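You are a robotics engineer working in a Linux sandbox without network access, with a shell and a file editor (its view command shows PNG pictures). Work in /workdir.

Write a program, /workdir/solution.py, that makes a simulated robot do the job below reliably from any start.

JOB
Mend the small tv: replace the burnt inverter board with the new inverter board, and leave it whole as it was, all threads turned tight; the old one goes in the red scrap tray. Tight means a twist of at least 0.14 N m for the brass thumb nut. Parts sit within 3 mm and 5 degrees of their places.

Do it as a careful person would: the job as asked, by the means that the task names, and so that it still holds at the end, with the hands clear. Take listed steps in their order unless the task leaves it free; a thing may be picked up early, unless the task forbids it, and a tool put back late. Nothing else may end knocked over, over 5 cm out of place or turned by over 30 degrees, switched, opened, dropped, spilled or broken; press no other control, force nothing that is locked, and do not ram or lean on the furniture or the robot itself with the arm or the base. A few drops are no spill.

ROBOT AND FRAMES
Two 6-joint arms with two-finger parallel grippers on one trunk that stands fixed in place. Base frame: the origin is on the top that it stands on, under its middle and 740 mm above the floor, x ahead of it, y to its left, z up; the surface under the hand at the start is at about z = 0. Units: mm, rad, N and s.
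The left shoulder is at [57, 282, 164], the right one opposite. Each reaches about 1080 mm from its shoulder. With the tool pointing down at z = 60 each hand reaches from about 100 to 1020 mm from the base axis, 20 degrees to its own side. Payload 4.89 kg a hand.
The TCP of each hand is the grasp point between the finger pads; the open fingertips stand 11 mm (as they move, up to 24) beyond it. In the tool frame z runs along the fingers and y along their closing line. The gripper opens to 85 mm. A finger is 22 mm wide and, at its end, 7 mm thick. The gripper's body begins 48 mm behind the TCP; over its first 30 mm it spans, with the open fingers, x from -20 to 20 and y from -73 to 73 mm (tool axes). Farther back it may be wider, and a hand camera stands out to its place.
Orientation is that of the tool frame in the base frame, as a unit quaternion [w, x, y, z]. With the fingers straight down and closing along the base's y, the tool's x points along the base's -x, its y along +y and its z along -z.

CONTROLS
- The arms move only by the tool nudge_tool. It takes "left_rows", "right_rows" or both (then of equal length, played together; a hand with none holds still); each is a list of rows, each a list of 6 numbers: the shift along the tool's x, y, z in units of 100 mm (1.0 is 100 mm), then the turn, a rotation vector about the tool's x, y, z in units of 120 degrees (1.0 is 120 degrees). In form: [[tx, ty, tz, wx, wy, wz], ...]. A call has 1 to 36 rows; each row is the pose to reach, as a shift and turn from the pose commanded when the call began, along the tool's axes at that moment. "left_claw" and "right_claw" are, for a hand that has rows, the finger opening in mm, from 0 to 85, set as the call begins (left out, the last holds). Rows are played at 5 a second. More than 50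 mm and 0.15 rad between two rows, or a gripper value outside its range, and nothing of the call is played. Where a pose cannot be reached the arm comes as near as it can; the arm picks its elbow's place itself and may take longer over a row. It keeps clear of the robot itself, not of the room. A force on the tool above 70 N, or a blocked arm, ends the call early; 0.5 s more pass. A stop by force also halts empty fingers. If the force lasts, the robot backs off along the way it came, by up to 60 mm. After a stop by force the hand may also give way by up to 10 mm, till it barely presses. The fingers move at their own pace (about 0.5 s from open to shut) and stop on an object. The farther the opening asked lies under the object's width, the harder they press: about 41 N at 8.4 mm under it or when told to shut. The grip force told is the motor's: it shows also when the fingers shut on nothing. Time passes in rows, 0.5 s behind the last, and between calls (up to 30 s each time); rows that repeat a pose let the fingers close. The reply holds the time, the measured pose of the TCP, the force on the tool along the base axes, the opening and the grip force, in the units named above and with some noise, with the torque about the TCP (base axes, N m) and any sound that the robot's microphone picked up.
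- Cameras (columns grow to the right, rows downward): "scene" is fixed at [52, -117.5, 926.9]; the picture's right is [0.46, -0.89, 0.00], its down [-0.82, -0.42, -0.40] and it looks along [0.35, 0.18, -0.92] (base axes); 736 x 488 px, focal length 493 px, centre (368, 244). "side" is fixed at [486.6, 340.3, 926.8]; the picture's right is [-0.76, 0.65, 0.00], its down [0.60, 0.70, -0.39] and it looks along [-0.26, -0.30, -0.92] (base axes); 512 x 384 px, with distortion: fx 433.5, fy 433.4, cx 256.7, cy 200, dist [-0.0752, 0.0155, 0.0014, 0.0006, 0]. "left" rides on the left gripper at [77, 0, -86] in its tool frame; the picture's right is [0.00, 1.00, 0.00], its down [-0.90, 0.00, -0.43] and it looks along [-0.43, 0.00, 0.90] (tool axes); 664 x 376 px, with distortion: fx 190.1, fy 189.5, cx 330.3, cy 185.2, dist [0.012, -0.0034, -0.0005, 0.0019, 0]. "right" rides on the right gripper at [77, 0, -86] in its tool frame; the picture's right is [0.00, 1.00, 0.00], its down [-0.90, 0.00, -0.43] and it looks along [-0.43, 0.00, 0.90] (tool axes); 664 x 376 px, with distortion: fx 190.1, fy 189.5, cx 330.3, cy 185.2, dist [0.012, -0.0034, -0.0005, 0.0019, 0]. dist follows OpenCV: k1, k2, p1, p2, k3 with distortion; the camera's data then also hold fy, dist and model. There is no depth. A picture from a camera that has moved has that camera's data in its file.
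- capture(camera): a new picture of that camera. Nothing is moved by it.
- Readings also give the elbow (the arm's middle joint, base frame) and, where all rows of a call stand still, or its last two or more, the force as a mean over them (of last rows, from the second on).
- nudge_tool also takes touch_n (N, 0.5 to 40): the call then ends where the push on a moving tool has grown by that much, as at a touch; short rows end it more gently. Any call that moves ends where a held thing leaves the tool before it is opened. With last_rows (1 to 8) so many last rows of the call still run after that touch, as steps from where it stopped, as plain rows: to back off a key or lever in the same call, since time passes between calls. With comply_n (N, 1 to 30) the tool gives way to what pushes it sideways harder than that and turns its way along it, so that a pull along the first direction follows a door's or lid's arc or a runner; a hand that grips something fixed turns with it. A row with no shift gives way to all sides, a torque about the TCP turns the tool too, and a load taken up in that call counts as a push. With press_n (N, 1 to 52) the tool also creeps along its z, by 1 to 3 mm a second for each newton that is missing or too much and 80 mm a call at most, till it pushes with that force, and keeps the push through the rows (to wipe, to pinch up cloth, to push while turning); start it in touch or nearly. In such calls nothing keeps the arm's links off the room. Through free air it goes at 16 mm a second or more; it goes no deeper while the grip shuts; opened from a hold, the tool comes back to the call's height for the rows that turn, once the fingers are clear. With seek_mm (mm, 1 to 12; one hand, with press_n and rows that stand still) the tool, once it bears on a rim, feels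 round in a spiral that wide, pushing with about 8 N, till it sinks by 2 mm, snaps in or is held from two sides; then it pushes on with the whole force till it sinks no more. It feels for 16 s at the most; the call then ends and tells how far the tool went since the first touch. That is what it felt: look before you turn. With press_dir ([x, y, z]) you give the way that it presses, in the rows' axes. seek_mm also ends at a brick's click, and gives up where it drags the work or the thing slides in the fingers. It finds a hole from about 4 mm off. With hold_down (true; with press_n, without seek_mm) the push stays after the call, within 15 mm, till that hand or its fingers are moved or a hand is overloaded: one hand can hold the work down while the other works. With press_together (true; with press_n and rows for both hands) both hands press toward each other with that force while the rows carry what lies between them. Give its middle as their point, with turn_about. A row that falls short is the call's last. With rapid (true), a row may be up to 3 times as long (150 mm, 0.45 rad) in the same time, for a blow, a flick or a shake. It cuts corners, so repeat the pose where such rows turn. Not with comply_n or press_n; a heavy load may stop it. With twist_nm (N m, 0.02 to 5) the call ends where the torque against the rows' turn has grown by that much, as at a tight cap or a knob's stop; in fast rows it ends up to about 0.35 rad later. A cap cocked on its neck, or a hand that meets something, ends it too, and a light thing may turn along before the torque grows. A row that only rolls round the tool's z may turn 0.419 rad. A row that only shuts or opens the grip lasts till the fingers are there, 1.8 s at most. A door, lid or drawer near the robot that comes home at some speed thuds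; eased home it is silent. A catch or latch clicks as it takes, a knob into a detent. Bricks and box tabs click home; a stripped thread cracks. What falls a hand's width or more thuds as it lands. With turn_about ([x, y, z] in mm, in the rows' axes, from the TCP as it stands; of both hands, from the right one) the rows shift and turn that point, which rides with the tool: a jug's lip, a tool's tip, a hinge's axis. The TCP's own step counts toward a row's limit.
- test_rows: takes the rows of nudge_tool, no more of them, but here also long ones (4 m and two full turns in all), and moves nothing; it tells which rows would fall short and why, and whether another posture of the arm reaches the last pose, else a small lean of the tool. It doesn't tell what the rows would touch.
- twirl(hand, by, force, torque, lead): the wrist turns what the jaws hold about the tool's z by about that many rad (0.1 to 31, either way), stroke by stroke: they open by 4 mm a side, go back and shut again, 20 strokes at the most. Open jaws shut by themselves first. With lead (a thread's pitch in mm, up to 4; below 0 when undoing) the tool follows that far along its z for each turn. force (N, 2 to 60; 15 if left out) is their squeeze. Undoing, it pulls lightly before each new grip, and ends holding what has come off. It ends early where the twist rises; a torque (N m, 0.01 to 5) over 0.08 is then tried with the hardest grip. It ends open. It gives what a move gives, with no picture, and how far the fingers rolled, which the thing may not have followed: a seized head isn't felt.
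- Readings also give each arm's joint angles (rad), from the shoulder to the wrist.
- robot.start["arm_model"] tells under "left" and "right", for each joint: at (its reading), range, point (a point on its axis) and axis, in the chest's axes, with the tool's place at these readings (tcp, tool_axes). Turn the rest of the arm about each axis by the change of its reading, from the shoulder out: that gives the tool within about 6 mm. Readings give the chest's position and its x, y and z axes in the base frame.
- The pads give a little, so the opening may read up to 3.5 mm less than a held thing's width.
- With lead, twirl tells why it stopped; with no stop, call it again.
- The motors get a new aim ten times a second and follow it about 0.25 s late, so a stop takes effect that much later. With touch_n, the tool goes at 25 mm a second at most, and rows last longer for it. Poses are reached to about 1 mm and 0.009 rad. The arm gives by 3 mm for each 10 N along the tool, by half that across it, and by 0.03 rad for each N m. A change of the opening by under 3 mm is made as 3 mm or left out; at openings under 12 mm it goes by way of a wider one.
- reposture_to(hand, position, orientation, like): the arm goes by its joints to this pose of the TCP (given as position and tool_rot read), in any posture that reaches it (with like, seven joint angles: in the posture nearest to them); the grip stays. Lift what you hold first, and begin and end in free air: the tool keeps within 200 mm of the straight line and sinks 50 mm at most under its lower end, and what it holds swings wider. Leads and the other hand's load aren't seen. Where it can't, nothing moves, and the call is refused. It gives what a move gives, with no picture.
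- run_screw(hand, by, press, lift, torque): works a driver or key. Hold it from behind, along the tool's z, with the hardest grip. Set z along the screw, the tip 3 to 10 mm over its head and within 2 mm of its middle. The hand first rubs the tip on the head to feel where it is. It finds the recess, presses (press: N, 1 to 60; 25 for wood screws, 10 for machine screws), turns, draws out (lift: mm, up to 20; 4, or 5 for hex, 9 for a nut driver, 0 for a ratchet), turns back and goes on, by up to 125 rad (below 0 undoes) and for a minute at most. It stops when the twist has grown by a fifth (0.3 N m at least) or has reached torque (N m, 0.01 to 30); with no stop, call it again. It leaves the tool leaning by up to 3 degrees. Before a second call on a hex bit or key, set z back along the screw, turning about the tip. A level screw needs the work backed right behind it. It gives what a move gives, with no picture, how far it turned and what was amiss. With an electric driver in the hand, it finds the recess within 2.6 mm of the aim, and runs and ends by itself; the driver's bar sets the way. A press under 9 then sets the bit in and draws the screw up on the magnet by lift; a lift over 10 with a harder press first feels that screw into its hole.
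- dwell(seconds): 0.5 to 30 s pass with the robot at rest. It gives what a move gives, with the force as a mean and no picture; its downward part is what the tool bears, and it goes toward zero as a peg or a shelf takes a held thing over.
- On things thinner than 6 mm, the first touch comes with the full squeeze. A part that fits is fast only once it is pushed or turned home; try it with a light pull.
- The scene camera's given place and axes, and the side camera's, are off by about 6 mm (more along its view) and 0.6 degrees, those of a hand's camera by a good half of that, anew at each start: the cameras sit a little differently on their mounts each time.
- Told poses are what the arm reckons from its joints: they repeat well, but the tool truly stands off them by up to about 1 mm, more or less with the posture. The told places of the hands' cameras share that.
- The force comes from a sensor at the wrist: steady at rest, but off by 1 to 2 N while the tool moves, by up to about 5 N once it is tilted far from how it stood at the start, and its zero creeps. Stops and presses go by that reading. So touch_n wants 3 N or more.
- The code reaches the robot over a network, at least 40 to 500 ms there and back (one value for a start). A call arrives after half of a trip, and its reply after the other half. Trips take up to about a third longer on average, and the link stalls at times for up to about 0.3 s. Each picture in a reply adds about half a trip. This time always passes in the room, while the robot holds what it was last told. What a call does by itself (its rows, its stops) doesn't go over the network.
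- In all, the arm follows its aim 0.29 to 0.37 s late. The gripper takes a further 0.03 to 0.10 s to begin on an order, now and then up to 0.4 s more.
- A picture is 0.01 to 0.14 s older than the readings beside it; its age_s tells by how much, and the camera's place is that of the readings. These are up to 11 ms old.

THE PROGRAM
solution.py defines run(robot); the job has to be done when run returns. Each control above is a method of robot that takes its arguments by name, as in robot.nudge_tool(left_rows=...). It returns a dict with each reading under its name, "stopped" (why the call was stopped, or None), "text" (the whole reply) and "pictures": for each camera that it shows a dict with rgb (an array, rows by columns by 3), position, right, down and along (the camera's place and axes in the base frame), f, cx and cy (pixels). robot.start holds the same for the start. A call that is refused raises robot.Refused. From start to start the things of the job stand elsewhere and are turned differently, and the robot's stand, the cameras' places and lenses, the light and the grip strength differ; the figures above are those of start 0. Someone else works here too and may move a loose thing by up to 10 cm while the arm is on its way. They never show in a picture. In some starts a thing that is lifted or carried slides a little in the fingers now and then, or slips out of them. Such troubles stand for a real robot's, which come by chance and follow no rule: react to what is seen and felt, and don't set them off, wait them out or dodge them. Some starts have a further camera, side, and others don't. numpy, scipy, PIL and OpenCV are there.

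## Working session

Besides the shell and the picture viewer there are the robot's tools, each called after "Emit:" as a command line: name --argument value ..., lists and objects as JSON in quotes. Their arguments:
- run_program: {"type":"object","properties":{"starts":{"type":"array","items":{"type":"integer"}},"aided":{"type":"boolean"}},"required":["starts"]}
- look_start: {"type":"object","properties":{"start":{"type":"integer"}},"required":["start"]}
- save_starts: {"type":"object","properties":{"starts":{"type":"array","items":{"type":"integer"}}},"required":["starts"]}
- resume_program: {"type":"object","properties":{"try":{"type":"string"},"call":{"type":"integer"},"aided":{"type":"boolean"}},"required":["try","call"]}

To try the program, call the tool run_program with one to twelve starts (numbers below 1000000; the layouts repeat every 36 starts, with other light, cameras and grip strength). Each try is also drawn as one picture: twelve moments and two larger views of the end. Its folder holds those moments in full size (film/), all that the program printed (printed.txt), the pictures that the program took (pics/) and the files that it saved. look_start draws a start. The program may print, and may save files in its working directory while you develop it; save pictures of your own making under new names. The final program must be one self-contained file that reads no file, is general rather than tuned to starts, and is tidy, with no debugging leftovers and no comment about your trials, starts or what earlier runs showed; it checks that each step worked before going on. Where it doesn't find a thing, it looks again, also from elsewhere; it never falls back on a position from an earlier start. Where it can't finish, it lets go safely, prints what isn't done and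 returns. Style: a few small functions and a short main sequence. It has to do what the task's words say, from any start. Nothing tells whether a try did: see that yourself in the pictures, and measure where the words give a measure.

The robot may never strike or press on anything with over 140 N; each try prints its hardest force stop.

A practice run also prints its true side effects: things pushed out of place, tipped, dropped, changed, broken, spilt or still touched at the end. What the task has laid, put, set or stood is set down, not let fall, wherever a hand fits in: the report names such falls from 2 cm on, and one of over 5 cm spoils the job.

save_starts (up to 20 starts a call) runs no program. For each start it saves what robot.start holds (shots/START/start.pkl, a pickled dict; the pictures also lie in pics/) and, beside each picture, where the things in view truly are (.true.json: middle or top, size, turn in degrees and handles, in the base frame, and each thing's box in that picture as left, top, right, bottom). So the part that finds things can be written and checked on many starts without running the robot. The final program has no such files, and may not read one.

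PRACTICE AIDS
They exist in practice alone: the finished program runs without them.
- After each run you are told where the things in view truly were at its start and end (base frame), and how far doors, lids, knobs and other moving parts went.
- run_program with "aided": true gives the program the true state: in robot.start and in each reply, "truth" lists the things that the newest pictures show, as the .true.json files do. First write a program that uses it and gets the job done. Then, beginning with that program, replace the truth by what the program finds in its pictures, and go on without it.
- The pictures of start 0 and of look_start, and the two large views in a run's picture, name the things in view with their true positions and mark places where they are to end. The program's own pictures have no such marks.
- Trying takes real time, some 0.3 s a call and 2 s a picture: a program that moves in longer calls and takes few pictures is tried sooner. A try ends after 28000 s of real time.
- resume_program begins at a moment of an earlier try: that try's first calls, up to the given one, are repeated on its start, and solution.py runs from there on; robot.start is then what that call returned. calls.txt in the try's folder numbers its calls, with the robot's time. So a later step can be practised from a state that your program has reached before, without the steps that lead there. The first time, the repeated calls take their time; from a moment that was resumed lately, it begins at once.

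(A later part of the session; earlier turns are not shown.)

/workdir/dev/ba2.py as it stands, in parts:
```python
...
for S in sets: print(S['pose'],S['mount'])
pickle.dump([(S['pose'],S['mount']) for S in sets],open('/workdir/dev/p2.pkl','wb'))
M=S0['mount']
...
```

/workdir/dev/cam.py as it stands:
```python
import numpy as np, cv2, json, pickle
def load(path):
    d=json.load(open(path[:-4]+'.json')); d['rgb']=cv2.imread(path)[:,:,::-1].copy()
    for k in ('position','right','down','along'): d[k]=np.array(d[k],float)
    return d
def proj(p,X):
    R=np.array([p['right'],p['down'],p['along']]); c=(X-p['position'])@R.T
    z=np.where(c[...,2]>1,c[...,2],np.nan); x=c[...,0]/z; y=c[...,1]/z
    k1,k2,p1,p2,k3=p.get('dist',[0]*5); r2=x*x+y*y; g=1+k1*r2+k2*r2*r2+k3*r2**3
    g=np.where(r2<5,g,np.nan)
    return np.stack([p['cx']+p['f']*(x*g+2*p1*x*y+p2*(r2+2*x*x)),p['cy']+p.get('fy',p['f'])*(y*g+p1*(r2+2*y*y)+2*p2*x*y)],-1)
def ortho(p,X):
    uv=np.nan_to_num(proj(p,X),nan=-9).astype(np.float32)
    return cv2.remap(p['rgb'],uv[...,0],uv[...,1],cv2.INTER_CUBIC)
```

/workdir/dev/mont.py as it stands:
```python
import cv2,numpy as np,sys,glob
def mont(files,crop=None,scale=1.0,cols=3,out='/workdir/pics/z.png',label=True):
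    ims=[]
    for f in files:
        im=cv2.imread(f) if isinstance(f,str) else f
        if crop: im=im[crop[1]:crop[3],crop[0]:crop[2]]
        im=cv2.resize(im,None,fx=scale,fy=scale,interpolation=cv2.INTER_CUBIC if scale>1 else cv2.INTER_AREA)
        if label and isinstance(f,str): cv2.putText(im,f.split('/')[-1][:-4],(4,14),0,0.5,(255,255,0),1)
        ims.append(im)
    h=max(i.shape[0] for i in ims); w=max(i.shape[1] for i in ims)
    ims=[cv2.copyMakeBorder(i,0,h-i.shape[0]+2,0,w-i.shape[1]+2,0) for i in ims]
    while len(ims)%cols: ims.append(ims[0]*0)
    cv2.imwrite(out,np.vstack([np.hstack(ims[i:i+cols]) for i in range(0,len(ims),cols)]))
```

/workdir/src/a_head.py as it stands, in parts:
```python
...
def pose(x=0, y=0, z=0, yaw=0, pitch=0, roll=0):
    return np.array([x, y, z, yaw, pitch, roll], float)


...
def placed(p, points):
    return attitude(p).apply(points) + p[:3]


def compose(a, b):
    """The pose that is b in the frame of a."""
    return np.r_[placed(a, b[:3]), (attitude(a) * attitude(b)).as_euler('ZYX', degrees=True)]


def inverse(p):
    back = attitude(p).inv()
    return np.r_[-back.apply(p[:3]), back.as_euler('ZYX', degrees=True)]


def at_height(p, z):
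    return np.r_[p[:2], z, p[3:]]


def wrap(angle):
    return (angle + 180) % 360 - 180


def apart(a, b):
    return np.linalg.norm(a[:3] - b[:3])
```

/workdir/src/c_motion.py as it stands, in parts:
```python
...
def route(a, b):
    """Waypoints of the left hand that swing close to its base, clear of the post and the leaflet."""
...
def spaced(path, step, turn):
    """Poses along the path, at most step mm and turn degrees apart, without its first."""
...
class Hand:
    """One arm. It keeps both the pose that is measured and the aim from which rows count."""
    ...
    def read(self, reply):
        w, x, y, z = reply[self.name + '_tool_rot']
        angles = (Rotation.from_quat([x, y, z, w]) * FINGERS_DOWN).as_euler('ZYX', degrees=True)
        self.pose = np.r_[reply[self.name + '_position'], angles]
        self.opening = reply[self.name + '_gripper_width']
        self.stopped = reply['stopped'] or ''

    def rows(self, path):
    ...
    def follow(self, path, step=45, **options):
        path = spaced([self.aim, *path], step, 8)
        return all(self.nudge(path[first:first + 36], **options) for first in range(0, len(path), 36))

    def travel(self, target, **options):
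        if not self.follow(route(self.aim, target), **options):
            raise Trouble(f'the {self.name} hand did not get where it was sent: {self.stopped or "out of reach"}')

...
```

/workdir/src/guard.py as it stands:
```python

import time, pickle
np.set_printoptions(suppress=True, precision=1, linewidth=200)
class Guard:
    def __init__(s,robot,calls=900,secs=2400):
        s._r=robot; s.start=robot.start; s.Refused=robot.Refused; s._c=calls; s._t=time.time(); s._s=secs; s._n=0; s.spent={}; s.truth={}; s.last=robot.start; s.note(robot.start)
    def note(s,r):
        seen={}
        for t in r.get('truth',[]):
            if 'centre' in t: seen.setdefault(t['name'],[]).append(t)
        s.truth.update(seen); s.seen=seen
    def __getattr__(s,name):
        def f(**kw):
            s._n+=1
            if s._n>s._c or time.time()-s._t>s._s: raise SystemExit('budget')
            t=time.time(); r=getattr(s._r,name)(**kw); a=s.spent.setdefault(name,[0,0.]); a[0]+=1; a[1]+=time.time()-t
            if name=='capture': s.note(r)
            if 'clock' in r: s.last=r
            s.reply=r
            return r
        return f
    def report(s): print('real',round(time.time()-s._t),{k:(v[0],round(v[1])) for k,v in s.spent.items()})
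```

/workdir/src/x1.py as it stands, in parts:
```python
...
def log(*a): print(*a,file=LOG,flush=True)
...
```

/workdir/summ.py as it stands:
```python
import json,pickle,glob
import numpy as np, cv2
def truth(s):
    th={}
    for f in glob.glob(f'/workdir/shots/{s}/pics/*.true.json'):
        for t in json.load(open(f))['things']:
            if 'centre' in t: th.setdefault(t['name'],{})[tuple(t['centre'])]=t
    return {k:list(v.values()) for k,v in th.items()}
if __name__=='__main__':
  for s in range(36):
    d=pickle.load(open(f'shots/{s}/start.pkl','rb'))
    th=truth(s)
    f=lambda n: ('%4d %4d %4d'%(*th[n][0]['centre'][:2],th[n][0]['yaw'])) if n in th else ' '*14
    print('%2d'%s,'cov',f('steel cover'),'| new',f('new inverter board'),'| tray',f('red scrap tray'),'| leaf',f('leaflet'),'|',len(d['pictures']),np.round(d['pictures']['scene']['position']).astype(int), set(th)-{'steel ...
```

Emit:
run_program --starts '[20,21,4,24]' --aided true

```text
start 20: the program ran to its end; ended at 74 s after 59 calls; force stops 0; side effects: none; picture: runs/016_start20/film.png
truly, at the start (base frame, mm): small television middle [294.0, 19.0, 32.0], turned -29.0 degrees; new inverter board middle [187.0, 432.0, 7.0], turned 52.0 degrees; insulating frame middle [270.0, -25.0, 46.0], turned -29.0 degrees; steel cover middle [270.0, -25.0, 59.0], turned -29.0 degrees; brass thumb nut middle [224.0, 0.0, 61.0], turned -29.0 degrees; brass thumb nut middle [315.0, -50.0, 61.0], turned -29.0 degrees; red scrap tray top [416.0, 415.0, 4.0], turned -97.0 degrees; red scrap tray middle [416.0, 415.0, 13.0], turned -97.0 degrees; leaflet middle [623.0, 101.0, 133.0], turned -87.0 degrees
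truly, at the end (base frame, mm): small television middle [294.0, 19.0, 32.0], turned -29.0 degrees; new inverter board middle [182.0, 424.0, 7.0], turned 52.0 degrees; insulating frame middle [270.0, -25.0, 46.0], turned -29.0 degrees; steel cover middle [270.0, -25.0, 59.0], turned -29.0 degrees; brass thumb nut middle [224.0, 0.0, 61.0], turned -29.0 degrees; brass thumb nut middle [315.0, -50.0, 61.0], turned -29.0 degrees; red scrap tray top [416.0, 415.0, 4.0], turned -97.0 degrees; red scrap tray middle [416.0, 415.0, 13.0], turned -97.0 degrees
board [187. 432.   0.  52.   0.   0.] grasp -90 45
9.9  [{'name': 'new inverter board', 'centre': [187.0, 432.0, 7.0], 'size': [124.0, 50.0, 15.0], 'yaw': 52.0, 'tilt': 0, 'foot_top_z': [0.0, 15.0]}]
real 70 {'nudge_tool': (25, 38), 'capture': (15, 26), 'test_rows': (19, 5)}

start 21: the program ran to its end; ended at 73 s after 58 calls; force stops 0; side effects: none; picture: runs/016_start21/film.png
truly, at the start (base frame, mm): small television middle [263.0, -116.0, 32.0], turned -44.0 degrees; new inverter board middle [144.0, 291.0, 7.0], turned 6.0 degrees; insulating frame middle [229.0, -152.0, 46.0], turned -44.0 degrees; steel cover middle [229.0, -152.0, 59.0], turned -44.0 degrees; brass thumb nut middle [191.0, -116.0, 61.0], turned -44.0 degrees; brass thumb nut middle [266.0, -188.0, 61.0], turned -44.0 degrees; burnt inverter board middle [229.0, -152.0, 44.0], turned -44.0 degrees; red scrap tray top [424.0, 225.0, 4.0], turned -89.0 degrees; leaflet middle [604.0, 16.0, 133.0], turned -90.0 degrees; red scrap tray middle [424.0, 225.0, 13.0], turned -89.0 degrees
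truly, at the end (base frame, mm): small television middle [263.0, -116.0, 32.0], turned -44.0 degrees; new inverter board middle [144.0, 292.0, 7.0], turned 6.0 degrees; insulating frame middle [229.0, -152.0, 46.0], turned -44.0 degrees; steel cover middle [229.0, -152.0, 59.0], turned -44.0 degrees; brass thumb nut middle [191.0, -116.0, 61.0], turned -44.0 degrees; brass thumb nut middle [266.0, -188.0, 61.0], turned -44.0 degrees; burnt inverter board middle [229.0, -152.0, 44.0], turned -44.0 degrees; red scrap tray top [424.0, 225.0, 4.0], turned -89.0 degrees; red scrap tray middle [424.0, 225.0, 13.0], turned -89.0 degrees
board [144. 291.   0.   6.   0.   0.] grasp -90 30
32.0  [{'name': 'new inverter board', 'centre': [143.0, 292.0, 81.0], 'size': [124.0, 50.0, 15.0], 'yaw': 6.0, 'tilt': 0, 'foot_top_z': [73.0, 88.0]}]
real 65 {'nudge_tool': (25, 40), 'capture': (15, 21), 'test_rows': (18, 4)}

start 4: the program ran to its end; ended at 85 s after 50 calls; force stops 0; side effects: none; picture: runs/016_start4/film.png
truly, at the start (base frame, mm): small television middle [192.0, -2.0, 32.0], turned -95.0 degrees; new inverter board middle [-46.0, 160.0, 7.0], turned 73.0 degrees; insulating frame middle [142.0, 3.0, 46.0], turned -95.0 degrees; steel cover middle [142.0, 3.0, 59.0], turned -95.0 degrees; brass thumb nut middle [147.0, 55.0, 61.0], turned -95.0 degrees; brass thumb nut middle [138.0, -49.0, 61.0], turned -95.0 degrees; burnt inverter board middle [142.0, 3.0, 44.0], turned -95.0 degrees; red scrap tray top [277.0, 360.0, 4.0], turned -98.0 degrees; leaflet middle [469.0, 131.0, 133.0], turned -88.0 degrees; red scrap tray middle [277.0, 360.0, 13.0], turned -98.0 degrees
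truly, at the end (base frame, mm): small television middle [192.0, -2.0, 32.0], turned -95.0 degrees; new inverter board middle [-45.0, 160.0, 7.0], turned 73.0 degrees; insulating frame middle [142.0, 3.0, 46.0], turned -95.0 degrees; steel cover middle [142.0, 3.0, 59.0], turned -95.0 degrees; brass thumb nut middle [147.0, 55.0, 61.0], turned -95.0 degrees; brass thumb nut middle [138.0, -49.0, 61.0], turned -95.0 degrees; burnt inverter board middle [142.0, 3.0, 44.0], turned -95.0 degrees; red scrap tray top [277.0, 360.0, 4.0], turned -98.0 degrees; red scrap tray middle [277.0, 360.0, 13.0], turned -98.0 degrees
board [-46. 160.   0.  73.   0.   0.] grasp 0 0
26.0  [{'name': 'new inverter board', 'centre': [-46.0, 160.0, 83.0], 'size': [124.0, 50.0, 15.0], 'yaw': 73.0, 'tilt': 0, 'foot_top_z': [76.0, 90.0]}]
real 80 {'nudge_tool': (27, 51), 'capture': (16, 26), 'test_rows': (7, 2)}

start 24: the program ran to its end; ended at 75 s after 49 calls; force stops 0; side effects: none; picture: runs/016_start24/film.png
truly, at the start (base frame, mm): small television middle [240.0, -89.0, 32.0], turned -87.0 degrees; new inverter board middle [44.0, 85.0, 7.0], turned 179.0 degrees; insulating frame middle [190.0, -92.0, 46.0], turned -87.0 degrees; steel cover middle [190.0, -92.0, 59.0], turned -87.0 degrees; brass thumb nut middle [187.0, -40.0, 61.0], turned -87.0 degrees; brass thumb nut middle [193.0, -144.0, 61.0], turned -87.0 degrees; burnt inverter board middle [190.0, -92.0, 44.0], turned -87.0 degrees; red scrap tray top [332.0, 243.0, 4.0], turned -96.0 degrees; leaflet middle [586.0, 9.0, 133.0], turned -99.0 degrees; red scrap tray middle [332.0, 243.0, 13.0], turned -96.0 degrees
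truly, at the end (base frame, mm): small television middle [240.0, -89.0, 32.0], turned -87.0 degrees; new inverter board middle [46.0, 85.0, 7.0], turned 180.0 degrees; insulating frame middle [190.0, -92.0, 46.0], turned -87.0 degrees; steel cover middle [190.0, -92.0, 59.0], turned -87.0 degrees; brass thumb nut middle [187.0, -40.0, 61.0], turned -87.0 degrees; brass thumb nut middle [193.0, -144.0, 61.0], turned -87.0 degrees; burnt inverter board middle [190.0, -92.0, 44.0], turned -87.0 degrees; red scrap tray top [332.0, 243.0, 4.0], turned -96.0 degrees; red scrap tray middle [332.0, 243.0, 13.0], turned -96.0 degrees
board [ 44.  85.   0. 179.   0.   0.] grasp 90 0
32.0  [{'name': 'new inverter board', 'centre': [44.0, 85.0, 81.0], 'size': [124.0, 50.0, 15.0], 'yaw': 179.0, 'tilt': 0, 'foot_top_z': [73.0, 88.0]}]
real 68 {'nudge_tool': (25, 41), 'capture': (15, 25), 'test_rows': (9, 2)}
```

```bash
cd /workdir; for s in 20 21 4 24; do grep -v -E "survey|calib" runs/016_start$s/log.txt | cut -c1-260; done; cd dev; python3 -c "
from mont import *
f=[]
for s in (20,21,4,24):
    g=sorted(glob.glob(f'/workdir/runs/016_start{s}/pics/*left.png')); f+=g[11:15]
mont(f,crop=(130,0,530,330),cols=4,scale=1.15)
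"
```

```text
tray [416. 415.   0. -97.   0.   0.] [(0, 0, 0), (0, 0, 180), (0, 24, 0), (0, 24, 180), (0, -24, 0), (0, -24, 180)]
PIC 47 hover 38.1 [195.4, 424.6, 103.5, -38.036195381505976, 45.05030535556134, 0.026454403789428597] {'new inverter board': [([187.0, 432.0, 7.0], 52.0, 0)], 'steel cover': [([270.0, -25.0, 59.0], -29.0, 0)], 'red scrap tray': [([416.0, 415.0, 13.0], -97.0, 0
PIC 49 low 38.1 [196.3, 424.8, 82.0, -37.99406639616712, 45.230301439463126, -0.1542512683628947] {'new inverter board': [([187.0, 432.0, 7.0], 52.0, 0)], 'steel cover': [([270.0, -25.0, 59.0], -29.0, 0)], 'red scrap tray': [([416.0, 415.0, 13.0], -97.0, 0)]}
[ 0.2 -0.2 52.6 -0.1  0.1 -0.2] 
9.9
PIC 52 grip 9.9 [196.2, 424.8, 81.0, -37.97357893831201, 45.13025916678862, -0.10532898136792568] {'new inverter board': [([187.0, 432.0, 7.0], 52.0, 0)], 'steel cover': [([270.0, -25.0, 59.0], -29.0, 0)], 'red scrap tray': [([416.0, 415.0, 13.0], -97.0, 0)]}
PIC 54 lifted 9.9 [194.7, 424.7, 104.3, -37.967390204448996, 44.908720328677894, 0.09525958084638188] {'new inverter board': [([187.0, 432.0, 7.0], 52.0, 0)], 'steel cover': [([270.0, -25.0, 59.0], -29.0, 0)], 'red scrap tray': [([416.0, 415.0, 13.0], -97.0, 0
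[-0.   0.2 10.5 -0.  -0.1 -0. ] stopped in row 4 (left hand): the force on the tool changed by as much as was asked; the commanded pose now lies on the row's line, as far along as the tool got
PIC 59 after 38.5 [195.9, 425.2, 38.9, -37.967390204448996, 44.908720328677894, 0.09525958084638188] {'new inverter board': [([182.0, 424.0, 7.0], 52.0, 0)], 'steel cover': [([270.0, -25.0, 59.0], -29.0, 0)], 'red scrap tray': [([416.0, 415.0, 13.0], -97.0, 0)
tray [424. 225.   0. -89.   0.   0.] [(0, 0, 0), (0, 0, 180), (0, 24, 0), (0, 24, 180), (0, -24, 0), (0, -24, 180)]
PIC 46 hover 37.8 [145.5, 282.7, 103.1, -83.82261764714285, 29.61784042326862, 0.20756287300690893] {'new inverter board': [([144.0, 291.0, 7.0], 6.0, 0)], 'steel cover': [([229.0, -152.0, 59.0], -44.0, 0)], 'burnt inverter board': [([229.0, -152.0, 44.0], -44
PIC 48 low 37.8 [145.1, 282.8, 49.7, -83.76988241667249, 29.95874902356263, 0.07236441469535472] {'new inverter board': [([144.0, 291.0, 7.0], 6.0, 0)], 'steel cover': [([229.0, -152.0, 59.0], -44.0, 0)], 'burnt inverter board': [([229.0, -152.0, 44.0], -44.0,
[ 0.5 -0.5  0.6  0.  -0.   0. ] stopped in row 5 (left hand): the force on the tool changed by as much as was asked; the commanded pose now lies on the row's line, as far along as the tool got
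32.0
PIC 51 grip 32.0 [145.3, 282.5, 30.6, -83.76988241667249, 29.95874902356263, 0.07236441469535472] {'new inverter board': [([144.0, 291.0, 7.0], 6.0, 0)], 'steel cover': [([229.0, -152.0, 59.0], -44.0, 0)], 'burnt inverter board': [([229.0, -152.0, 44.0], -44.0
PIC 53 lifted 32.0 [144.2, 283.6, 104.1, -84.15153039520357, 30.201670333473263, -0.10070641196329076] {'new inverter board': [([143.0, 292.0, 81.0], 6.0, 0)], 'steel cover': [([229.0, -152.0, 59.0], -44.0, 0)], 'burnt inverter board': [([229.0, -152.0, 44.0],
[ 0.7  0.2  0.9 -0.   0.2  0.1] stopped in row 7 (left hand): the force on the tool changed by as much as was asked; the commanded pose now lies on the row's line, as far along as the tool got
PIC 58 after 37.8 [143.7, 282.9, 104.0, -84.12232815773505, 29.526614546224735, 0.0402830337823221] {'new inverter board': [([144.0, 292.0, 7.0], 6.0, 0)], 'steel cover': [([229.0, -152.0, 59.0], -44.0, 0)], 'burnt inverter board': [([229.0, -152.0, 44.0], -44
tray [277. 360.   0. -98.   0.   0.] [(0, 24, 0), (0, 24, 180)]
PIC 35 hover 38.4 [-45.9, 159.9, 103.6, 73.16680908781619, -0.16030947188859632, 0.023719905805456652] {'new inverter board': [([-46.0, 160.0, 7.0], 73.0, 0)], 'steel cover': [([142.0, 3.0, 59.0], -95.0, 0)], 'burnt inverter board': [([142.0, 3.0, 44.0], -95.0
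PIC 37 low 38.4 [-46.3, 160.8, 49.7, 73.16678743174673, -0.06829480968706743, 0.09201473443709092] {'new inverter board': [([-46.0, 160.0, 7.0], 73.0, 0)], 'steel cover': [([142.0, 3.0, 59.0], -95.0, 0)], 'burnt inverter board': [([142.0, 3.0, 44.0], -95.0, 0)
[ 0.1 -0.4  0.2  0.2  0.   0.2] 
26.0
PIC 40 grip 26.0 [-45.9, 159.6, 27.8, 73.1668422711339, 0.0, 0.0] {'new inverter board': [([-46.0, 160.0, 7.0], 73.0, 0)], 'steel cover': [([142.0, 3.0, 59.0], -95.0, 0)], 'burnt inverter board': [([142.0, 3.0, 44.0], -95.0, 0)], 'red scrap tray': [([277.0, 36
PIC 42 lifted 26.0 [-45.9, 160.1, 103.4, 73.16678743174673, -0.06829480968706743, 0.09201473443709092] {'new inverter board': [([-46.0, 160.0, 83.0], 73.0, 0)], 'steel cover': [([142.0, 3.0, 59.0], -95.0, 0)], 'burnt inverter board': [([142.0, 3.0, 44.0], -95.
PIC 44 over 26.0 [141.0, 1.7, 112.5, -95.26781038092187, -0.06975823387799761, 0.2465028843902205] {'new inverter board': [([141.0, 2.0, 92.0], -96.0, 0)], 'steel cover': [([142.0, 3.0, 59.0], -95.0, 0)], 'burnt inverter board': [([142.0, 3.0, 44.0], -95.0, 0)
[ 0.4 -0.2  0.3 -0.2  0.1 -0.3] stopped in row 7 (left hand): the force on the tool changed by as much as was asked; the commanded pose now lies on the row's line, as far along as the tool got
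PIC 50 after 38.0 [-45.9, 160.0, 103.7, 73.32741544346626, 0.11543787527739242, 0.22881323067038933] {'new inverter board': [([-45.0, 160.0, 7.0], 73.0, 0)], 'steel cover': [([142.0, 3.0, 59.0], -95.0, 0)], 'burnt inverter board': [([142.0, 3.0, 44.0], -95.0, 
tray [332. 243.   0. -96.   0.   0.] [(0, 0, 0), (0, 0, 180), (0, 24, 0), (0, 24, 180), (0, -24, 0), (0, -24, 180)]
PIC 37 hover 38.0 [44.1, 85.7, 103.0, -91.21476322243589, -0.08011589536974634, 0.08183274571126016] {'new inverter board': [([44.0, 85.0, 7.0], 179.0, 0)], 'steel cover': [([190.0, -92.0, 59.0], -87.0, 0)], 'burnt inverter board': [([190.0, -92.0, 44.0], -87.
PIC 39 low 38.0 [44.2, 85.0, 49.8, -91.13447552347904, -0.08183501347085664, -0.08023048613998551] {'new inverter board': [([44.0, 85.0, 7.0], 179.0, 0)], 'steel cover': [([190.0, -92.0, 59.0], -87.0, 0)], 'burnt inverter board': [([190.0, -92.0, 44.0], -87.0,
[ 0.3  0.2  2.  -0.1 -0.1  0.1] stopped in row 5 (left hand): the force on the tool changed by as much as was asked; the commanded pose now lies on the row's line, as far along as the tool got
32.0
PIC 42 grip 32.0 [44.3, 85.2, 30.0, -91.1345350891007, -0.16206541774349187, 0.0016046123760917054] {'new inverter board': [([44.0, 85.0, 7.0], 179.0, 0)], 'steel cover': [([190.0, -92.0, 59.0], -87.0, 0)], 'burnt inverter board': [([190.0, -92.0, 44.0], -87.0
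PIC 44 lifted 32.0 [44.0, 84.8, 103.7, -91.29659856157416, -0.16206055493158394, 0.001833787690417992] {'new inverter board': [([44.0, 85.0, 81.0], 179.0, 0)], 'steel cover': [([190.0, -92.0, 59.0], -87.0, 0)], 'burnt inverter board': [([190.0, -92.0, 44.0], -
[ 0.6 -0.3  2.7  0.4  0.   0. ] stopped in row 7 (left hand): the force on the tool changed by as much as was asked; the commanded pose now lies on the row's line, as far along as the tool got
PIC 49 after 38.0 [42.9, 84.9, 104.5, -91.1345350891007, -0.16206541774349187, 0.0016046123760917054] {'new inverter board': [([46.0, 85.0, 7.0], 180.0, 0)], 'steel cover': [([190.0, -92.0, 59.0], -87.0, 0)], 'burnt inverter board': [([190.0, -92.0, 44.0], -87
```

View /workdir/pics/z.png

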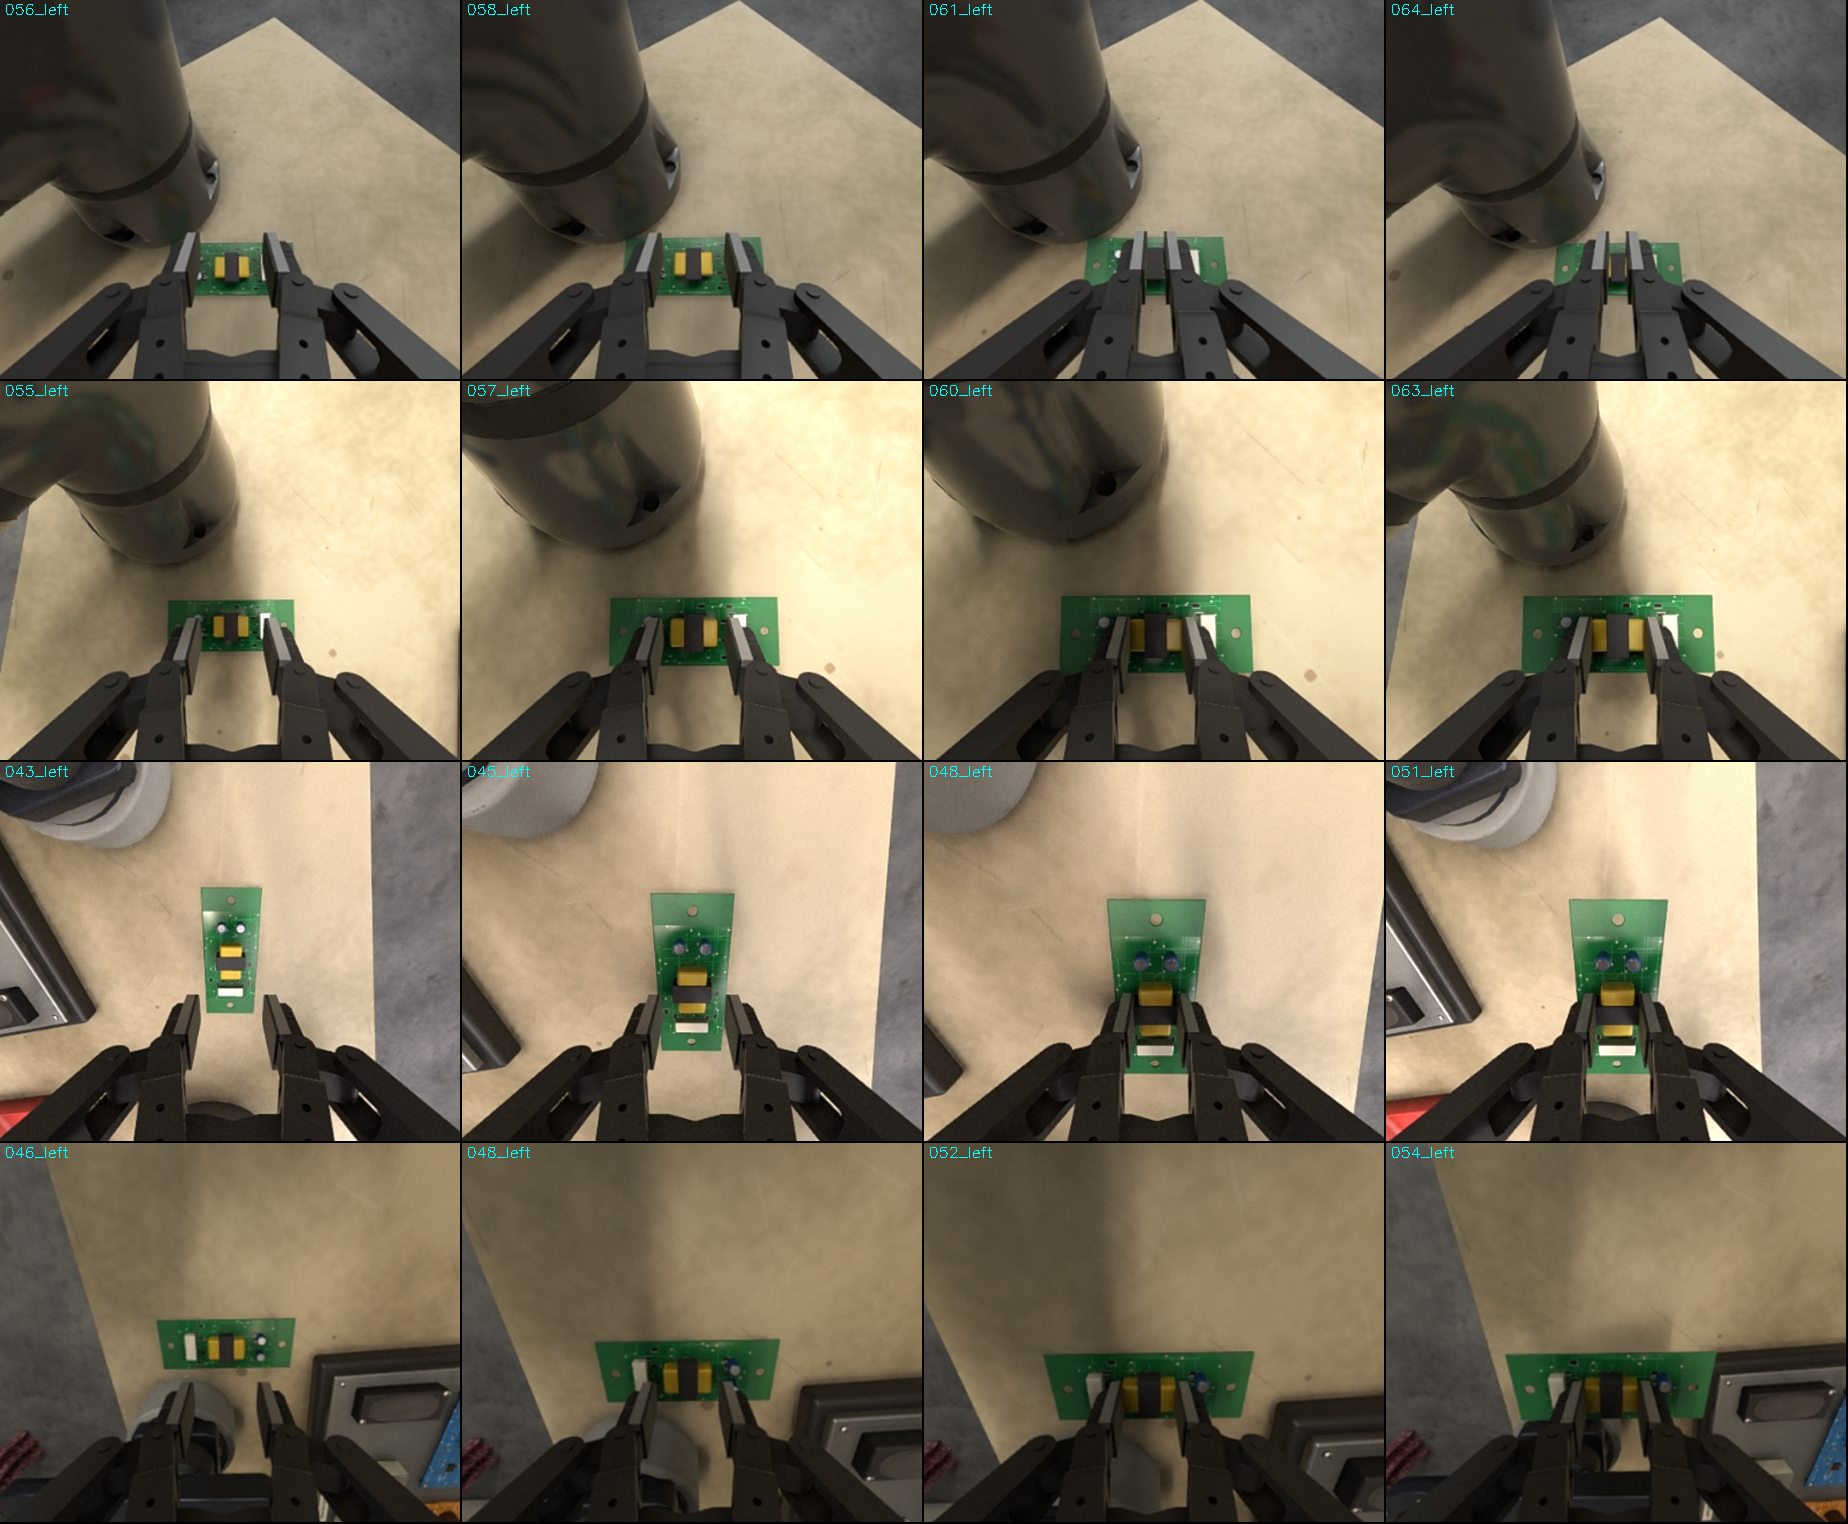

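```bash
cd /workdir/src; cat > x2.py <<'E'
class View:
    def __init__(s,*a): pass
def grasp(q,t,h=27.5):
    a=np.radians(t); low=23.5*np.cos(a)+11*np.sin(a)
    return compose(pose(yaw=q),pose(16*np.sin(a),0,h-23.5+low,0,t))
def main(g):
    L,R=Hand(g,'left'),Hand(g,'right')
    L.follow([at_height(L.aim,400)]); R.follow([at_height(R.aim,450)])
    L.follow([pose(330,300,400)]); R.follow([pose(255,-158,680,30)])
    L.travel(pose(330,380,150,0),opening=36)
    b=pose(187,432,0,52)
    for q,t in ((-90,45),(-90,52),(-90,60),(0,45),(0,60)):
      for mode in ('up','out'):
        p=compose(b,grasp(q,t))
        up=at_height(p,104) if mode=='up' else p+pose(80*np.cos(np.radians(p[3])),80*np.sin(np.radians(p[3])),76)
        path=np.vstack([spaced([L.aim,*route(L.aim,up)],120,45),spaced([up,p],10,45)])
        r=g.test_rows(left_rows=L.rows(path)); print(q,t,mode,len(path),r['text'][:260])
def run(robot):
    g=Guard(robot,300,500)
    try: main(g)
    except (SystemExit,Trouble) as e: print('EXIT',e,g.reply['text'][-900:])
    g.report()
E
cat a_head.py c_motion.py guard.py x2.py > ../solution.py; sed -n 46,60p ../runs/016_start20/calls.txt
```

```text
46 63.5 s nudge_tool
47 63.7 s capture
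48 64.8 s nudge_tool
49 65.0 s capture
50 66.1 s nudge_tool
51 67.2 s nudge_tool
52 67.4 s capture
53 68.9 s nudge_tool
54 69.1 s capture
55 70.4 s nudge_tool
56 71.8 s nudge_tool
57 73.0 s nudge_tool
58 74.0 s nudge_tool
59 74.2 s capture
```

Emit:
run_program --starts '[20]' --aided true

```text
start 20: the program ran to its end; ended at 13 s after 15 calls; force stops 0; side effects: none; picture: runs/017_start20/film.png
truly, at the start (base frame, mm): small television middle [294.0, 19.0, 32.0], turned -29.0 degrees; new inverter board middle [187.0, 432.0, 7.0], turned 52.0 degrees; insulating frame middle [270.0, -25.0, 46.0], turned -29.0 degrees; steel cover middle [270.0, -25.0, 59.0], turned -29.0 degrees; brass thumb nut middle [224.0, 0.0, 61.0], turned -29.0 degrees; brass thumb nut middle [315.0, -50.0, 61.0], turned -29.0 degrees; red scrap tray top [416.0, 415.0, 4.0], turned -97.0 degrees; red scrap tray middle [416.0, 415.0, 13.0], turned -97.0 degrees; leaflet middle [623.0, 101.0, 133.0], turned -87.0 degrees
truly, at the end (base frame, mm): small television middle [294.0, 19.0, 32.0], turned -29.0 degrees; new inverter board middle [187.0, 432.0, 7.0], turned 52.0 degrees; insulating frame middle [270.0, -25.0, 46.0], turned -29.0 degrees; steel cover middle [270.0, -25.0, 59.0], turned -29.0 degrees; brass thumb nut middle [224.0, 0.0, 61.0], turned -29.0 degrees; brass thumb nut middle [315.0, -50.0, 61.0], turned -29.0 degrees; red scrap tray top [416.0, 415.0, 4.0], turned -97.0 degrees; red scrap tray middle [416.0, 415.0, 13.0], turned -97.0 degrees; leaflet middle [623.0, 101.0, 133.0], turned -87.0 degrees
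-90 45 up 11 left hand would fall short: row 6, 7, 8, 9, 10, 11 (row 6: the arm would meet the robot's body; short by 5.0 mm and 0.0 rad; another posture of the arm reaches the last pose)
-90 45 out 14 every row is in reach
-90 52 up 11 every row is in reach
-90 52 out 15 every row is in reach
-90 60 up 11 every row is in reach
-90 60 out 15 every row is in reach
0 45 up 11 left hand would fall short: row 3, 6, 7, 8, 9, 10, 11 (row 3: the arm would meet the robot's body; short by 5.0 mm and 0.0 rad; no clear posture reaches the last pose from here; it does with the tool turned by [-0.227, 0.017, 0.14] rad about the base axes)
0 45 out 15 left hand would fall short: row 15 (row 15: the arm would meet the robot's body; short by 6.0 mm and 0.0 rad; no clear posture reaches the last pose from here; it does with the tool turned by [-0.227, 0.017, 0.14] rad about the base axes)
0 60 up 11 left hand would fall short: row 3, 7, 8, 9, 10, 11 (row 3: the arm would meet the robot's body; short by 5.0 mm and 0.0 rad; another posture of the arm reaches the last pose)
0 60 out 15 every row is in reach
real 10 {'nudge_tool': (5, 7), 'test_rows': (10, 3)}
```

```bash
cd /workdir/src; cat > b_vision.py <<'E'
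# ---------------------------------------------------------------- seeing

# Colour contrasts (weights of red, green, blue) by which an outline's inside stands out.
LIGHT, DARK, ANY = (.33, .33, .33), (-.33, -.33, -.33), (0, 0, 0)
BLUE, WARM, GREEN, RED = (-.7, 0, .7), (.7, 0, -.7), (-1, 1, 0), (.7, -.7, 0)
CELL = 3.0  # mm, in views that are redrawn from above


def box(x0, x1, y0, y1, z, contrast, wall=0):
    """A rectangle's edge points: rows of x, y, z, outward normal, height of the wall below, contrast."""
    corners = np.array([(x0, y0), (x1, y0), (x1, y1), (x0, y1), (x0, y0)], float)
    rows = []
    for a, b, normal in zip(corners, corners[1:], [(0, -1), (1, 0), (0, 1), (-1, 0)]):
        for point in np.linspace(a, b, round(np.linalg.norm(b - a) / 3) + 1)[1:-1]:
            rows.append([*point, z, *normal, 0, wall, *contrast])
    return np.array(rows)


def ring(x, y, radius, z, contrast, wall=0):
    turns = np.linspace(0, 2 * np.pi, max(12, round(3 * radius)), endpoint=False)
    return np.array([[x + radius * np.cos(t), y + radius * np.sin(t), z, np.cos(t), np.sin(t), 0, wall, *contrast]
                     for t in turns])


class View:
    """A picture. The mount is the camera's shift (mm) and turn (degrees) from where it is told to be."""

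    def __init__(self, picture, mount, opening=None):
        self.picture, self.mount = picture, mount
        self.rgb = cv2.GaussianBlur(picture['rgb'].astype(np.float32), (0, 0), 0.7)
        self.clear = np.zeros(self.rgb.shape[:2], np.uint8)
        self.clear[4:-4, 4:-4] = 1
        if opening is not None:
            for side in (1, -1):
                finger = [(0.72 * opening, 205), (opening + 25, 205), (opening + 30, 255), (opening + 95, 255),
                          (opening + 190, 376), (0, 376), (0, 300), (0.72 * opening, 300)]
                cv2.fillPoly(self.clear, [np.int32([(picture['cx'] + side * u, v) for u, v in finger])], 0)

    def project(self, points, mount=None):
        p, mount = self.picture, self.mount if mount is None else mount
        ray = (points - p['position']) @ np.array([p['right'], p['down'], p['along']]).T - mount[:3]
        ray = ray @ Rotation.from_rotvec(mount[3:], degrees=True).as_matrix()
        x, y = np.moveaxis(np.clip(ray[..., :2] / np.maximum(ray[..., 2:], 1), -2.2, 2.2), -1, 0)
        k1, k2, p1, p2, k3 = p.get('dist', np.zeros(5))
        r2 = x * x + y * y
        gain = 1 + r2 * (k1 + r2 * (k2 + r2 * k3))
        u = x * gain + 2 * p1 * x * y + p2 * (r2 + 2 * x * x)
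        v = y * gain + 2 * p2 * x * y + p1 * (r2 + 2 * y * y)
        return np.stack([p['cx'] + p['f'] * u, p['cy'] + p.get('fy', p['f']) * v], -1)

    def hide(self, points):
        """Leave out the part of the picture that these points span."""
        cv2.fillConvexPoly(self.clear, cv2.convexHull(np.int32(self.project(points))), 0)

    def shows(self, px):
        u, v = np.moveaxis(np.clip(px, 0, np.array(self.clear.shape[::-1]) - 1).astype(int), -1, 0)
        return self.clear[v, u] > 0

    def sample(self, px):
        return cv2.remap(self.rgb, np.float32(px), None, cv2.INTER_CUBIC, borderMode=cv2.BORDER_REPLICATE)

    def from_above(self, xs, ys, z):
        """The colours on a level grid, and which of them are in view."""
        px = self.project(np.stack(np.broadcast_arrays(xs[None], ys[:, None], z), -1))
        return self.sample(px), self.shows(px)

    def outline(self, shape, at):
        """The shape's edge points; a wall that faces the camera shows its foot."""
        eye = placed(inverse(at), np.array(self.picture['position'], float))
        facing = ((eye - shape[:, :3]) * shape[:, 3:6]).sum(1) > 0
        return shape[:, :3] - np.outer(facing * shape[:, 6], [0, 0, 1])

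    def edges(self, shape, at, reach):
        """Per point of the shape: the edge within reach pixels, its normal, its strength and how far off it is."""
        points = self.outline(shape, at)
        px = self.project(placed(at, points))
        along = self.project(placed(at, points + 0.5 * np.cross([0, 0, 1], shape[:, 3:6]))) - px
        along /= np.linalg.norm(along, axis=1, keepdims=True) + 1e-9
        normal = np.c_[-along[:, 1], along[:, 0]]
        steps = np.arange(-reach - 1, reach + 1.1, 0.5)
        strip = px[:, None] + steps[:, None] * normal[:, None]
        profile = sum(self.sample(strip + k * along[:, None]) for k in (-0.8, 0, 0.8)) / 3
        drop, contrast = profile[:, :-2] - profile[:, 2:], shape[:, None, 7:]
        slope = np.where(contrast.any(2), (drop * contrast).sum(2), np.sqrt((drop ** 2).mean(2)))
        before, here, after, steps = slope[:, :-2], slope[:, 1:-1], slope[:, 2:], steps[2:-2]
        peaks = np.where((here >= before) & (here > after) & (here > 0), here, 0)
        best = np.arange(len(px)), (np.sqrt(peaks) * np.exp(-(steps / reach) ** 2)).argmax(1)
        bend = np.minimum(before[best] - 2 * here[best] + after[best], -1e-6)
        offset = steps[best[1]] + np.clip(0.25 * (before[best] - after[best]) / bend, -.5, .5)
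        return px + offset[:, None] * normal, normal, np.where(self.shows(px), peaks[best], np.nan), offset


def fit(shape, views, start, slack, reaches=(4, 3, 2, 2)):
    """Lay the shape's edges on those of the views. The slack tells how far each of the six numbers
    of the pose may stray; six more let the views' camera mount move too."""
    first = np.r_[start, views[0].mount]
    state, free = first.copy(), np.flatnonzero(slack)
    stiffness = 1 / np.array(slack, float)[free] ** 2
    for reach in reaches:
        outlines = [view.outline(shape, state[:6]) for view in views]
        found = [view.edges(shape, state[:6], reach) for view in views]
        edge, normal, strength, _ = map(np.concatenate, zip(*found))

        def misses(trial):
            px = [view.project(placed(trial[:6], points), trial[6:]) for view, points in zip(views, outlines)]
            return ((np.vstack(px) - edge) * normal).sum(1)

        for _ in range(4):
            miss = misses(state)
            rates = np.array([(misses(state + 0.01 * np.eye(12)[i]) - miss) / 0.01 for i in free])
            weighted = rates * np.clip(np.nan_to_num(strength) / 8, 0, 1) / (1 + (miss / (0.3 * reach)) ** 2) ** 2
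            state[free] -= np.linalg.solve(weighted @ rates.T + np.diag(stiffness),
                                           weighted @ miss + stiffness * (state - first)[free])
        views[0].mount[:] = state[6:]
    return state[:6]


def agreement(shape, view, at):
    """The share of the shape's edges in view that the picture bears out."""
    _, _, strength, offset = view.edges(shape, at, 2)
    return np.sum((strength > 2.5) & (abs(offset) < 0.8)) / max(np.isfinite(strength).sum(), 0.5 * len(shape))


def search(shape, view, around, span):
    """A few level poses within span of a place at which the shape's edges meet like ones in the view."""
    shape = shape[np.linspace(0, len(shape) - 1, min(len(shape), 70)).astype(int)]
    margin, cells = int(np.hypot(*shape[:, :2].T).max() / CELL) + 1, int(2 * span / CELL) + 1
    steps = (np.arange(cells + 2 * margin) - margin) * CELL - span

    @functools.cache
    def slopes(z):
        colours, seen = view.from_above(around[0] + steps, around[1] + steps, around[2] + z)
        colours = cv2.GaussianBlur(np.log(np.maximum(colours, 0) + 20), (0, 0), 0.7)
        return [cv2.Sobel(colours, -1, *axis) * seen[..., None] for axis in ((1, 0), (0, 1))]

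    @functools.cache
    def votes(z, contrast, direction):
        gx, gy = (slope @ np.float32(contrast if any(contrast) else LIGHT) for slope in slopes(z))
        c, s = np.float32([np.cos(direction * np.pi / 8), np.sin(direction * np.pi / 8)])
        inward = -(gx * c + gy * s) if any(contrast) else abs(gx * c + gy * s)
        return cv2.dilate(np.maximum(inward - abs(gx * s - gy * c), 0) / (np.hypot(gx, gy) + 0.3), np.ones((2, 2)))

    ranked = []
    for yaw in np.arange(0, 360, 3.0):
        score = np.zeros((cells, cells), np.float32)
        corners = np.rint(placed(pose(yaw=yaw), shape[:, :3])[:, :2] / CELL).astype(int) + margin
        directions = np.rint((np.degrees(np.arctan2(shape[:, 4], shape[:, 3])) + yaw) / 22.5) % 16
        for point, (i, j), direction in zip(shape, corners, directions):
            score += votes(point[2], tuple(point[7:]), direction)[j:j + cells, i:i + cells]
        _, best, _, cell = cv2.minMaxLoc(score)
        ranked.append((best, pose(*(around[:2] + CELL * (np.array(cell) - 0.5) - span), around[2], wrap(yaw))))
    chosen = []
    for _, p in sorted(ranked, key=lambda entry: -entry[0]):
        if all(apart(p, q) > 12 or abs(wrap(p[3] - q[3])) > 20 for q in chosen):
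            chosen.append(p)
    return chosen[:5]


E
cat > lab.py <<'E'
import sys,glob,ast,re,time,pickle
sys.path.insert(0,'/workdir/dev'); sys.path.insert(0,'/workdir')
import os
for part in ('a_head','b_vision','c_motion','d_things'):
    if os.path.exists(f'/workdir/src/{part}.py'): exec(open(f'/workdir/src/{part}.py').read())
from cam import load; from mont import mont
from summ import truth
np.set_printoptions(suppress=True,precision=2,linewidth=170)
def pics(run):
    """pictures of an x1 run: tag, opening, hand pose, truth, file"""
    f=sorted(glob.glob(f'/workdir/runs/{run}/pics/*left.png'))[1:]; out=[]
    for l,x in zip([l for l in open(f'/workdir/runs/{run}/log.txt') if l.startswith('PIC')],f):
        m=re.match(r'PIC \d+ (\S+) (\S+) (\[.*?\]) (.*)',l); out.append((m[1],float(m[2]),np.array(eval(m[3])),eval(m[4]),x))
    return out
def draw(v,items,scale=3,crop=None,mask=False):
    im=v.picture['rgb'][:,:,::-1].copy()
    if mask: im[v.clear==0]=im[v.clear==0]//2+np.uint8([60,0,60])
    im=cv2.resize(im,None,fx=scale,fy=scale,interpolation=cv2.INTER_CUBIC)
    for shape,p in items:
        px=v.project(placed(p,v.outline(shape,p))); _,_,st,off=v.edges(shape,p,2)
        for q,s,f in zip(px,st,off):
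            cv2.circle(im,tuple(np.round(((q+.5)*scale-.5)*4).astype(int).tolist()),4,((255,255,0) if s>2.5 and abs(f)<.8 else (0,0,255)) if s==s else (255,0,255),-1,cv2.LINE_AA,2)
    if crop: im=im[int(crop[1]*scale):int(crop[3]*scale),int(crop[0]*scale):int(crop[2]*scale)]
    return im
E
cat > t1.py <<'E'
exec(open('lab.py').read())
TV=np.vstack([box(-139.8,-10,62.9,132.8,35.1,BLUE),box(19.9,139.8,62.9,133,35,WARM),box(-55,55,-41.7,-30.4,30.3,WARM)])
M={}
for s in (20,21,4,24):
    P=pics(f'016_start{s}'); mount=np.zeros(6); T=truth(s)['steel cover'][0]
    for k in range(4):
        v=View(load(P[k][4]),mount,P[k][1]); t=time.time()
        c=search(TV,v,pose(220,0),500); t1=time.time()-t
        r=[fit(TV,[v],p,(30,30,0,10,0,0)) for p in c]; a=[agreement(TV,v,p) for p in r]
        print(s,k,r[np.argmax(a)],np.array(a),T['centre'],T['yaw'],round(t1,1),round(time.time()-t,1))
        if k==1: tv=r[np.argmax(a)]
    V=[View(load(p[4]),mount,p[1]) for p in P if p[0]=='calib']; t=time.time()
    tv=fit(TV,V,tv,(30,30,0,10,0,0,5,5,8,.5,.5,.5),(10,8,6,4,3,2,2))
    print('  cal',tv,mount,np.array([agreement(TV,v,tv) for v in V]),round(time.time()-t,1)); M[s]=(tv,mount)
    print('  single',[(fit(TV,[v],tv,(30,30,0,10,0,0))-tv)[[0,1,3]] for v in V])
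pickle.dump(M,open('m1.pkl','wb'))
P=pics('016_start4'); Q=pics('016_start24')
mont([draw(View(load(p[4]),M[4][1],p[1]),[],1,mask=True) for p in (P[9],P[10],P[13],P[14])],cols=2,scale=1.2)
E
python3 t1.py
```

```text
20 0 [269.22 -21.5    0.   -29.03   0.     0.  ] [0.73 0.73 0.29 0.54 0.21] [270.0, -25.0, 59.0] -29.0 0.6 0.7
20 1 [270.44 -23.61   0.   -28.95   0.     0.  ] [0.76 0.76 0.33 0.17 0.45] [270.0, -25.0, 59.0] -29.0 0.6 0.6
20 2 [271.27 -25.07   0.   -28.69   0.     0.  ] [0.77 0.77 0.33 0.77 0.33] [270.0, -25.0, 59.0] -29.0 0.5 0.5
20 3 [271.3  -25.23   0.   -29.     0.     0.  ] [0.72 0.72 0.39 0.39 0.27] [270.0, -25.0, 59.0] -29.0 0.5 0.5
  cal [270.34 -25.34   0.   -28.92   0.     0.  ] [ 0.46  3.91 -2.95  0.26 -0.24 -0.16] [0.74 0.74 0.78 0.77 0.79 0.76] 0.2
  single [array([ 0.02, -0.04,  0.04]), array([ 0.08, -0.09,  0.01]), array([-0.05, -0.14, -0.01]), array([0.11, 0.03, 0.02]), array([-0.14,  0.11, -0.  ]), array([-0.15,  0.19, -0.02])]
21 0 [ 227.38 -148.5     0.    -43.51    0.      0.  ] [0.78 0.32 0.3  0.45 0.45] [229.0, -152.0, 59.0] -44.0 0.6 0.7
21 1 [ 228.86 -149.04    0.    -43.62    0.      0.  ] [0.8  0.31 0.27 0.46 0.11] [229.0, -152.0, 59.0] -44.0 0.5 0.6
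21 2 [ 231.1  -152.4     0.    -43.62    0.      0.  ] [0.74 0.17 0.23 0.37 0.38] [229.0, -152.0, 59.0] -44.0 0.5 0.6
21 3 [ 229.75 -153.75    0.    -43.6     0.      0.  ] [0.46 0.76 0.46 0.46 0.46] [229.0, -152.0, 59.0] -44.0 0.6 0.7
  cal [ 229.2  -151.74    0.    -43.59    0.      0.  ] [ 0.01  0.81 -0.76 -0.09 -0.17 -0.12] [0.7  0.78 0.95 0.91 0.88 0.84] 0.2
  single [array([-0.07, -0.14,  0.09]), array([0.13, 0.02, 0.  ]), array([-0.07,  0.08, -0.06]), array([ 0.07,  0.15, -0.03]), array([-0.31, -0.12, -0.05]), array([-0.01, -0.06, -0.03])]
4 0 [140.05   3.11   0.   -95.53   0.     0.  ] [0.92 0.39 0.3  0.39 0.25] [142.0, 3.0, 59.0] -95.0 0.4 0.5
4 1 [140.99   5.28   0.   -95.6    0.     0.  ] [0.88 0.38 0.18 0.46 0.2 ] [142.0, 3.0, 59.0] -95.0 0.5 0.6
4 2 [145.43   4.84   0.   -95.46   0.     0.  ] [0.88 0.24 0.37 0.37 0.13] [142.0, 3.0, 59.0] -95.0 0.6 0.7
4 3 [147.43   3.9    0.   -95.68   0.     0.  ] [0.76 0.39 0.76 0.39 0.22] [142.0, 3.0, 59.0] -95.0 0.5 0.6
  cal [143.14   2.51   0.   -95.46   0.     0.  ] [-0.02  3.4  -1.65 -0.01  0.01  0.02] [0.69 0.86 0.78 0.95 0.91 0.95] 0.3
  single [array([-0.04,  0.01,  0.03]), array([-0.03,  0.25, -0.07]), array([-0.2 , -0.11,  0.06]), array([-0.02, -0.14,  0.06]), array([ 0.06, -0.17, -0.02]), array([ 0.06,  0.38, -0.03])]
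24 0 [190.76 -99.23   0.   -86.77   0.     0.  ] [0.77 0.22 0.38 0.16 0.15] [190.0, -92.0, 59.0] -87.0 0.6 0.7
24 1 [184.11 -93.9    0.   -86.79   0.     0.  ] [0.88 0.38 0.2  0.46 0.38] [190.0, -92.0, 59.0] -87.0 0.6 0.6
24 2 [187.97 -80.52   0.   -86.83   0.     0.  ] [0.79 0.27 0.23 0.53 0.13] [190.0, -92.0, 59.0] -87.0 0.5 0.6
24 3 [195.39 -78.71   0.   -86.75   0.     0.  ] [0.55 0.55 0.34 0.16 0.34] [190.0, -92.0, 59.0] -87.0 0.6 0.6
  cal [191.25 -90.81   0.   -86.69   0.     0.  ] [ 2.57 -0.97 -2.15 -0.13  0.54  0.21] [0.66 0.83 0.69 0.75 0.88 0.84] 0.3
  single [array([-0.04, -0.2 ,  0.02]), array([ 0.03,  0.09, -0.03]), array([-0.36, -0.23,  0.08]), array([ 0.11, -0.01,  0.05]), array([-0.02,  0.11, -0.04]), array([-0.03,  0.05, -0.02])]
```

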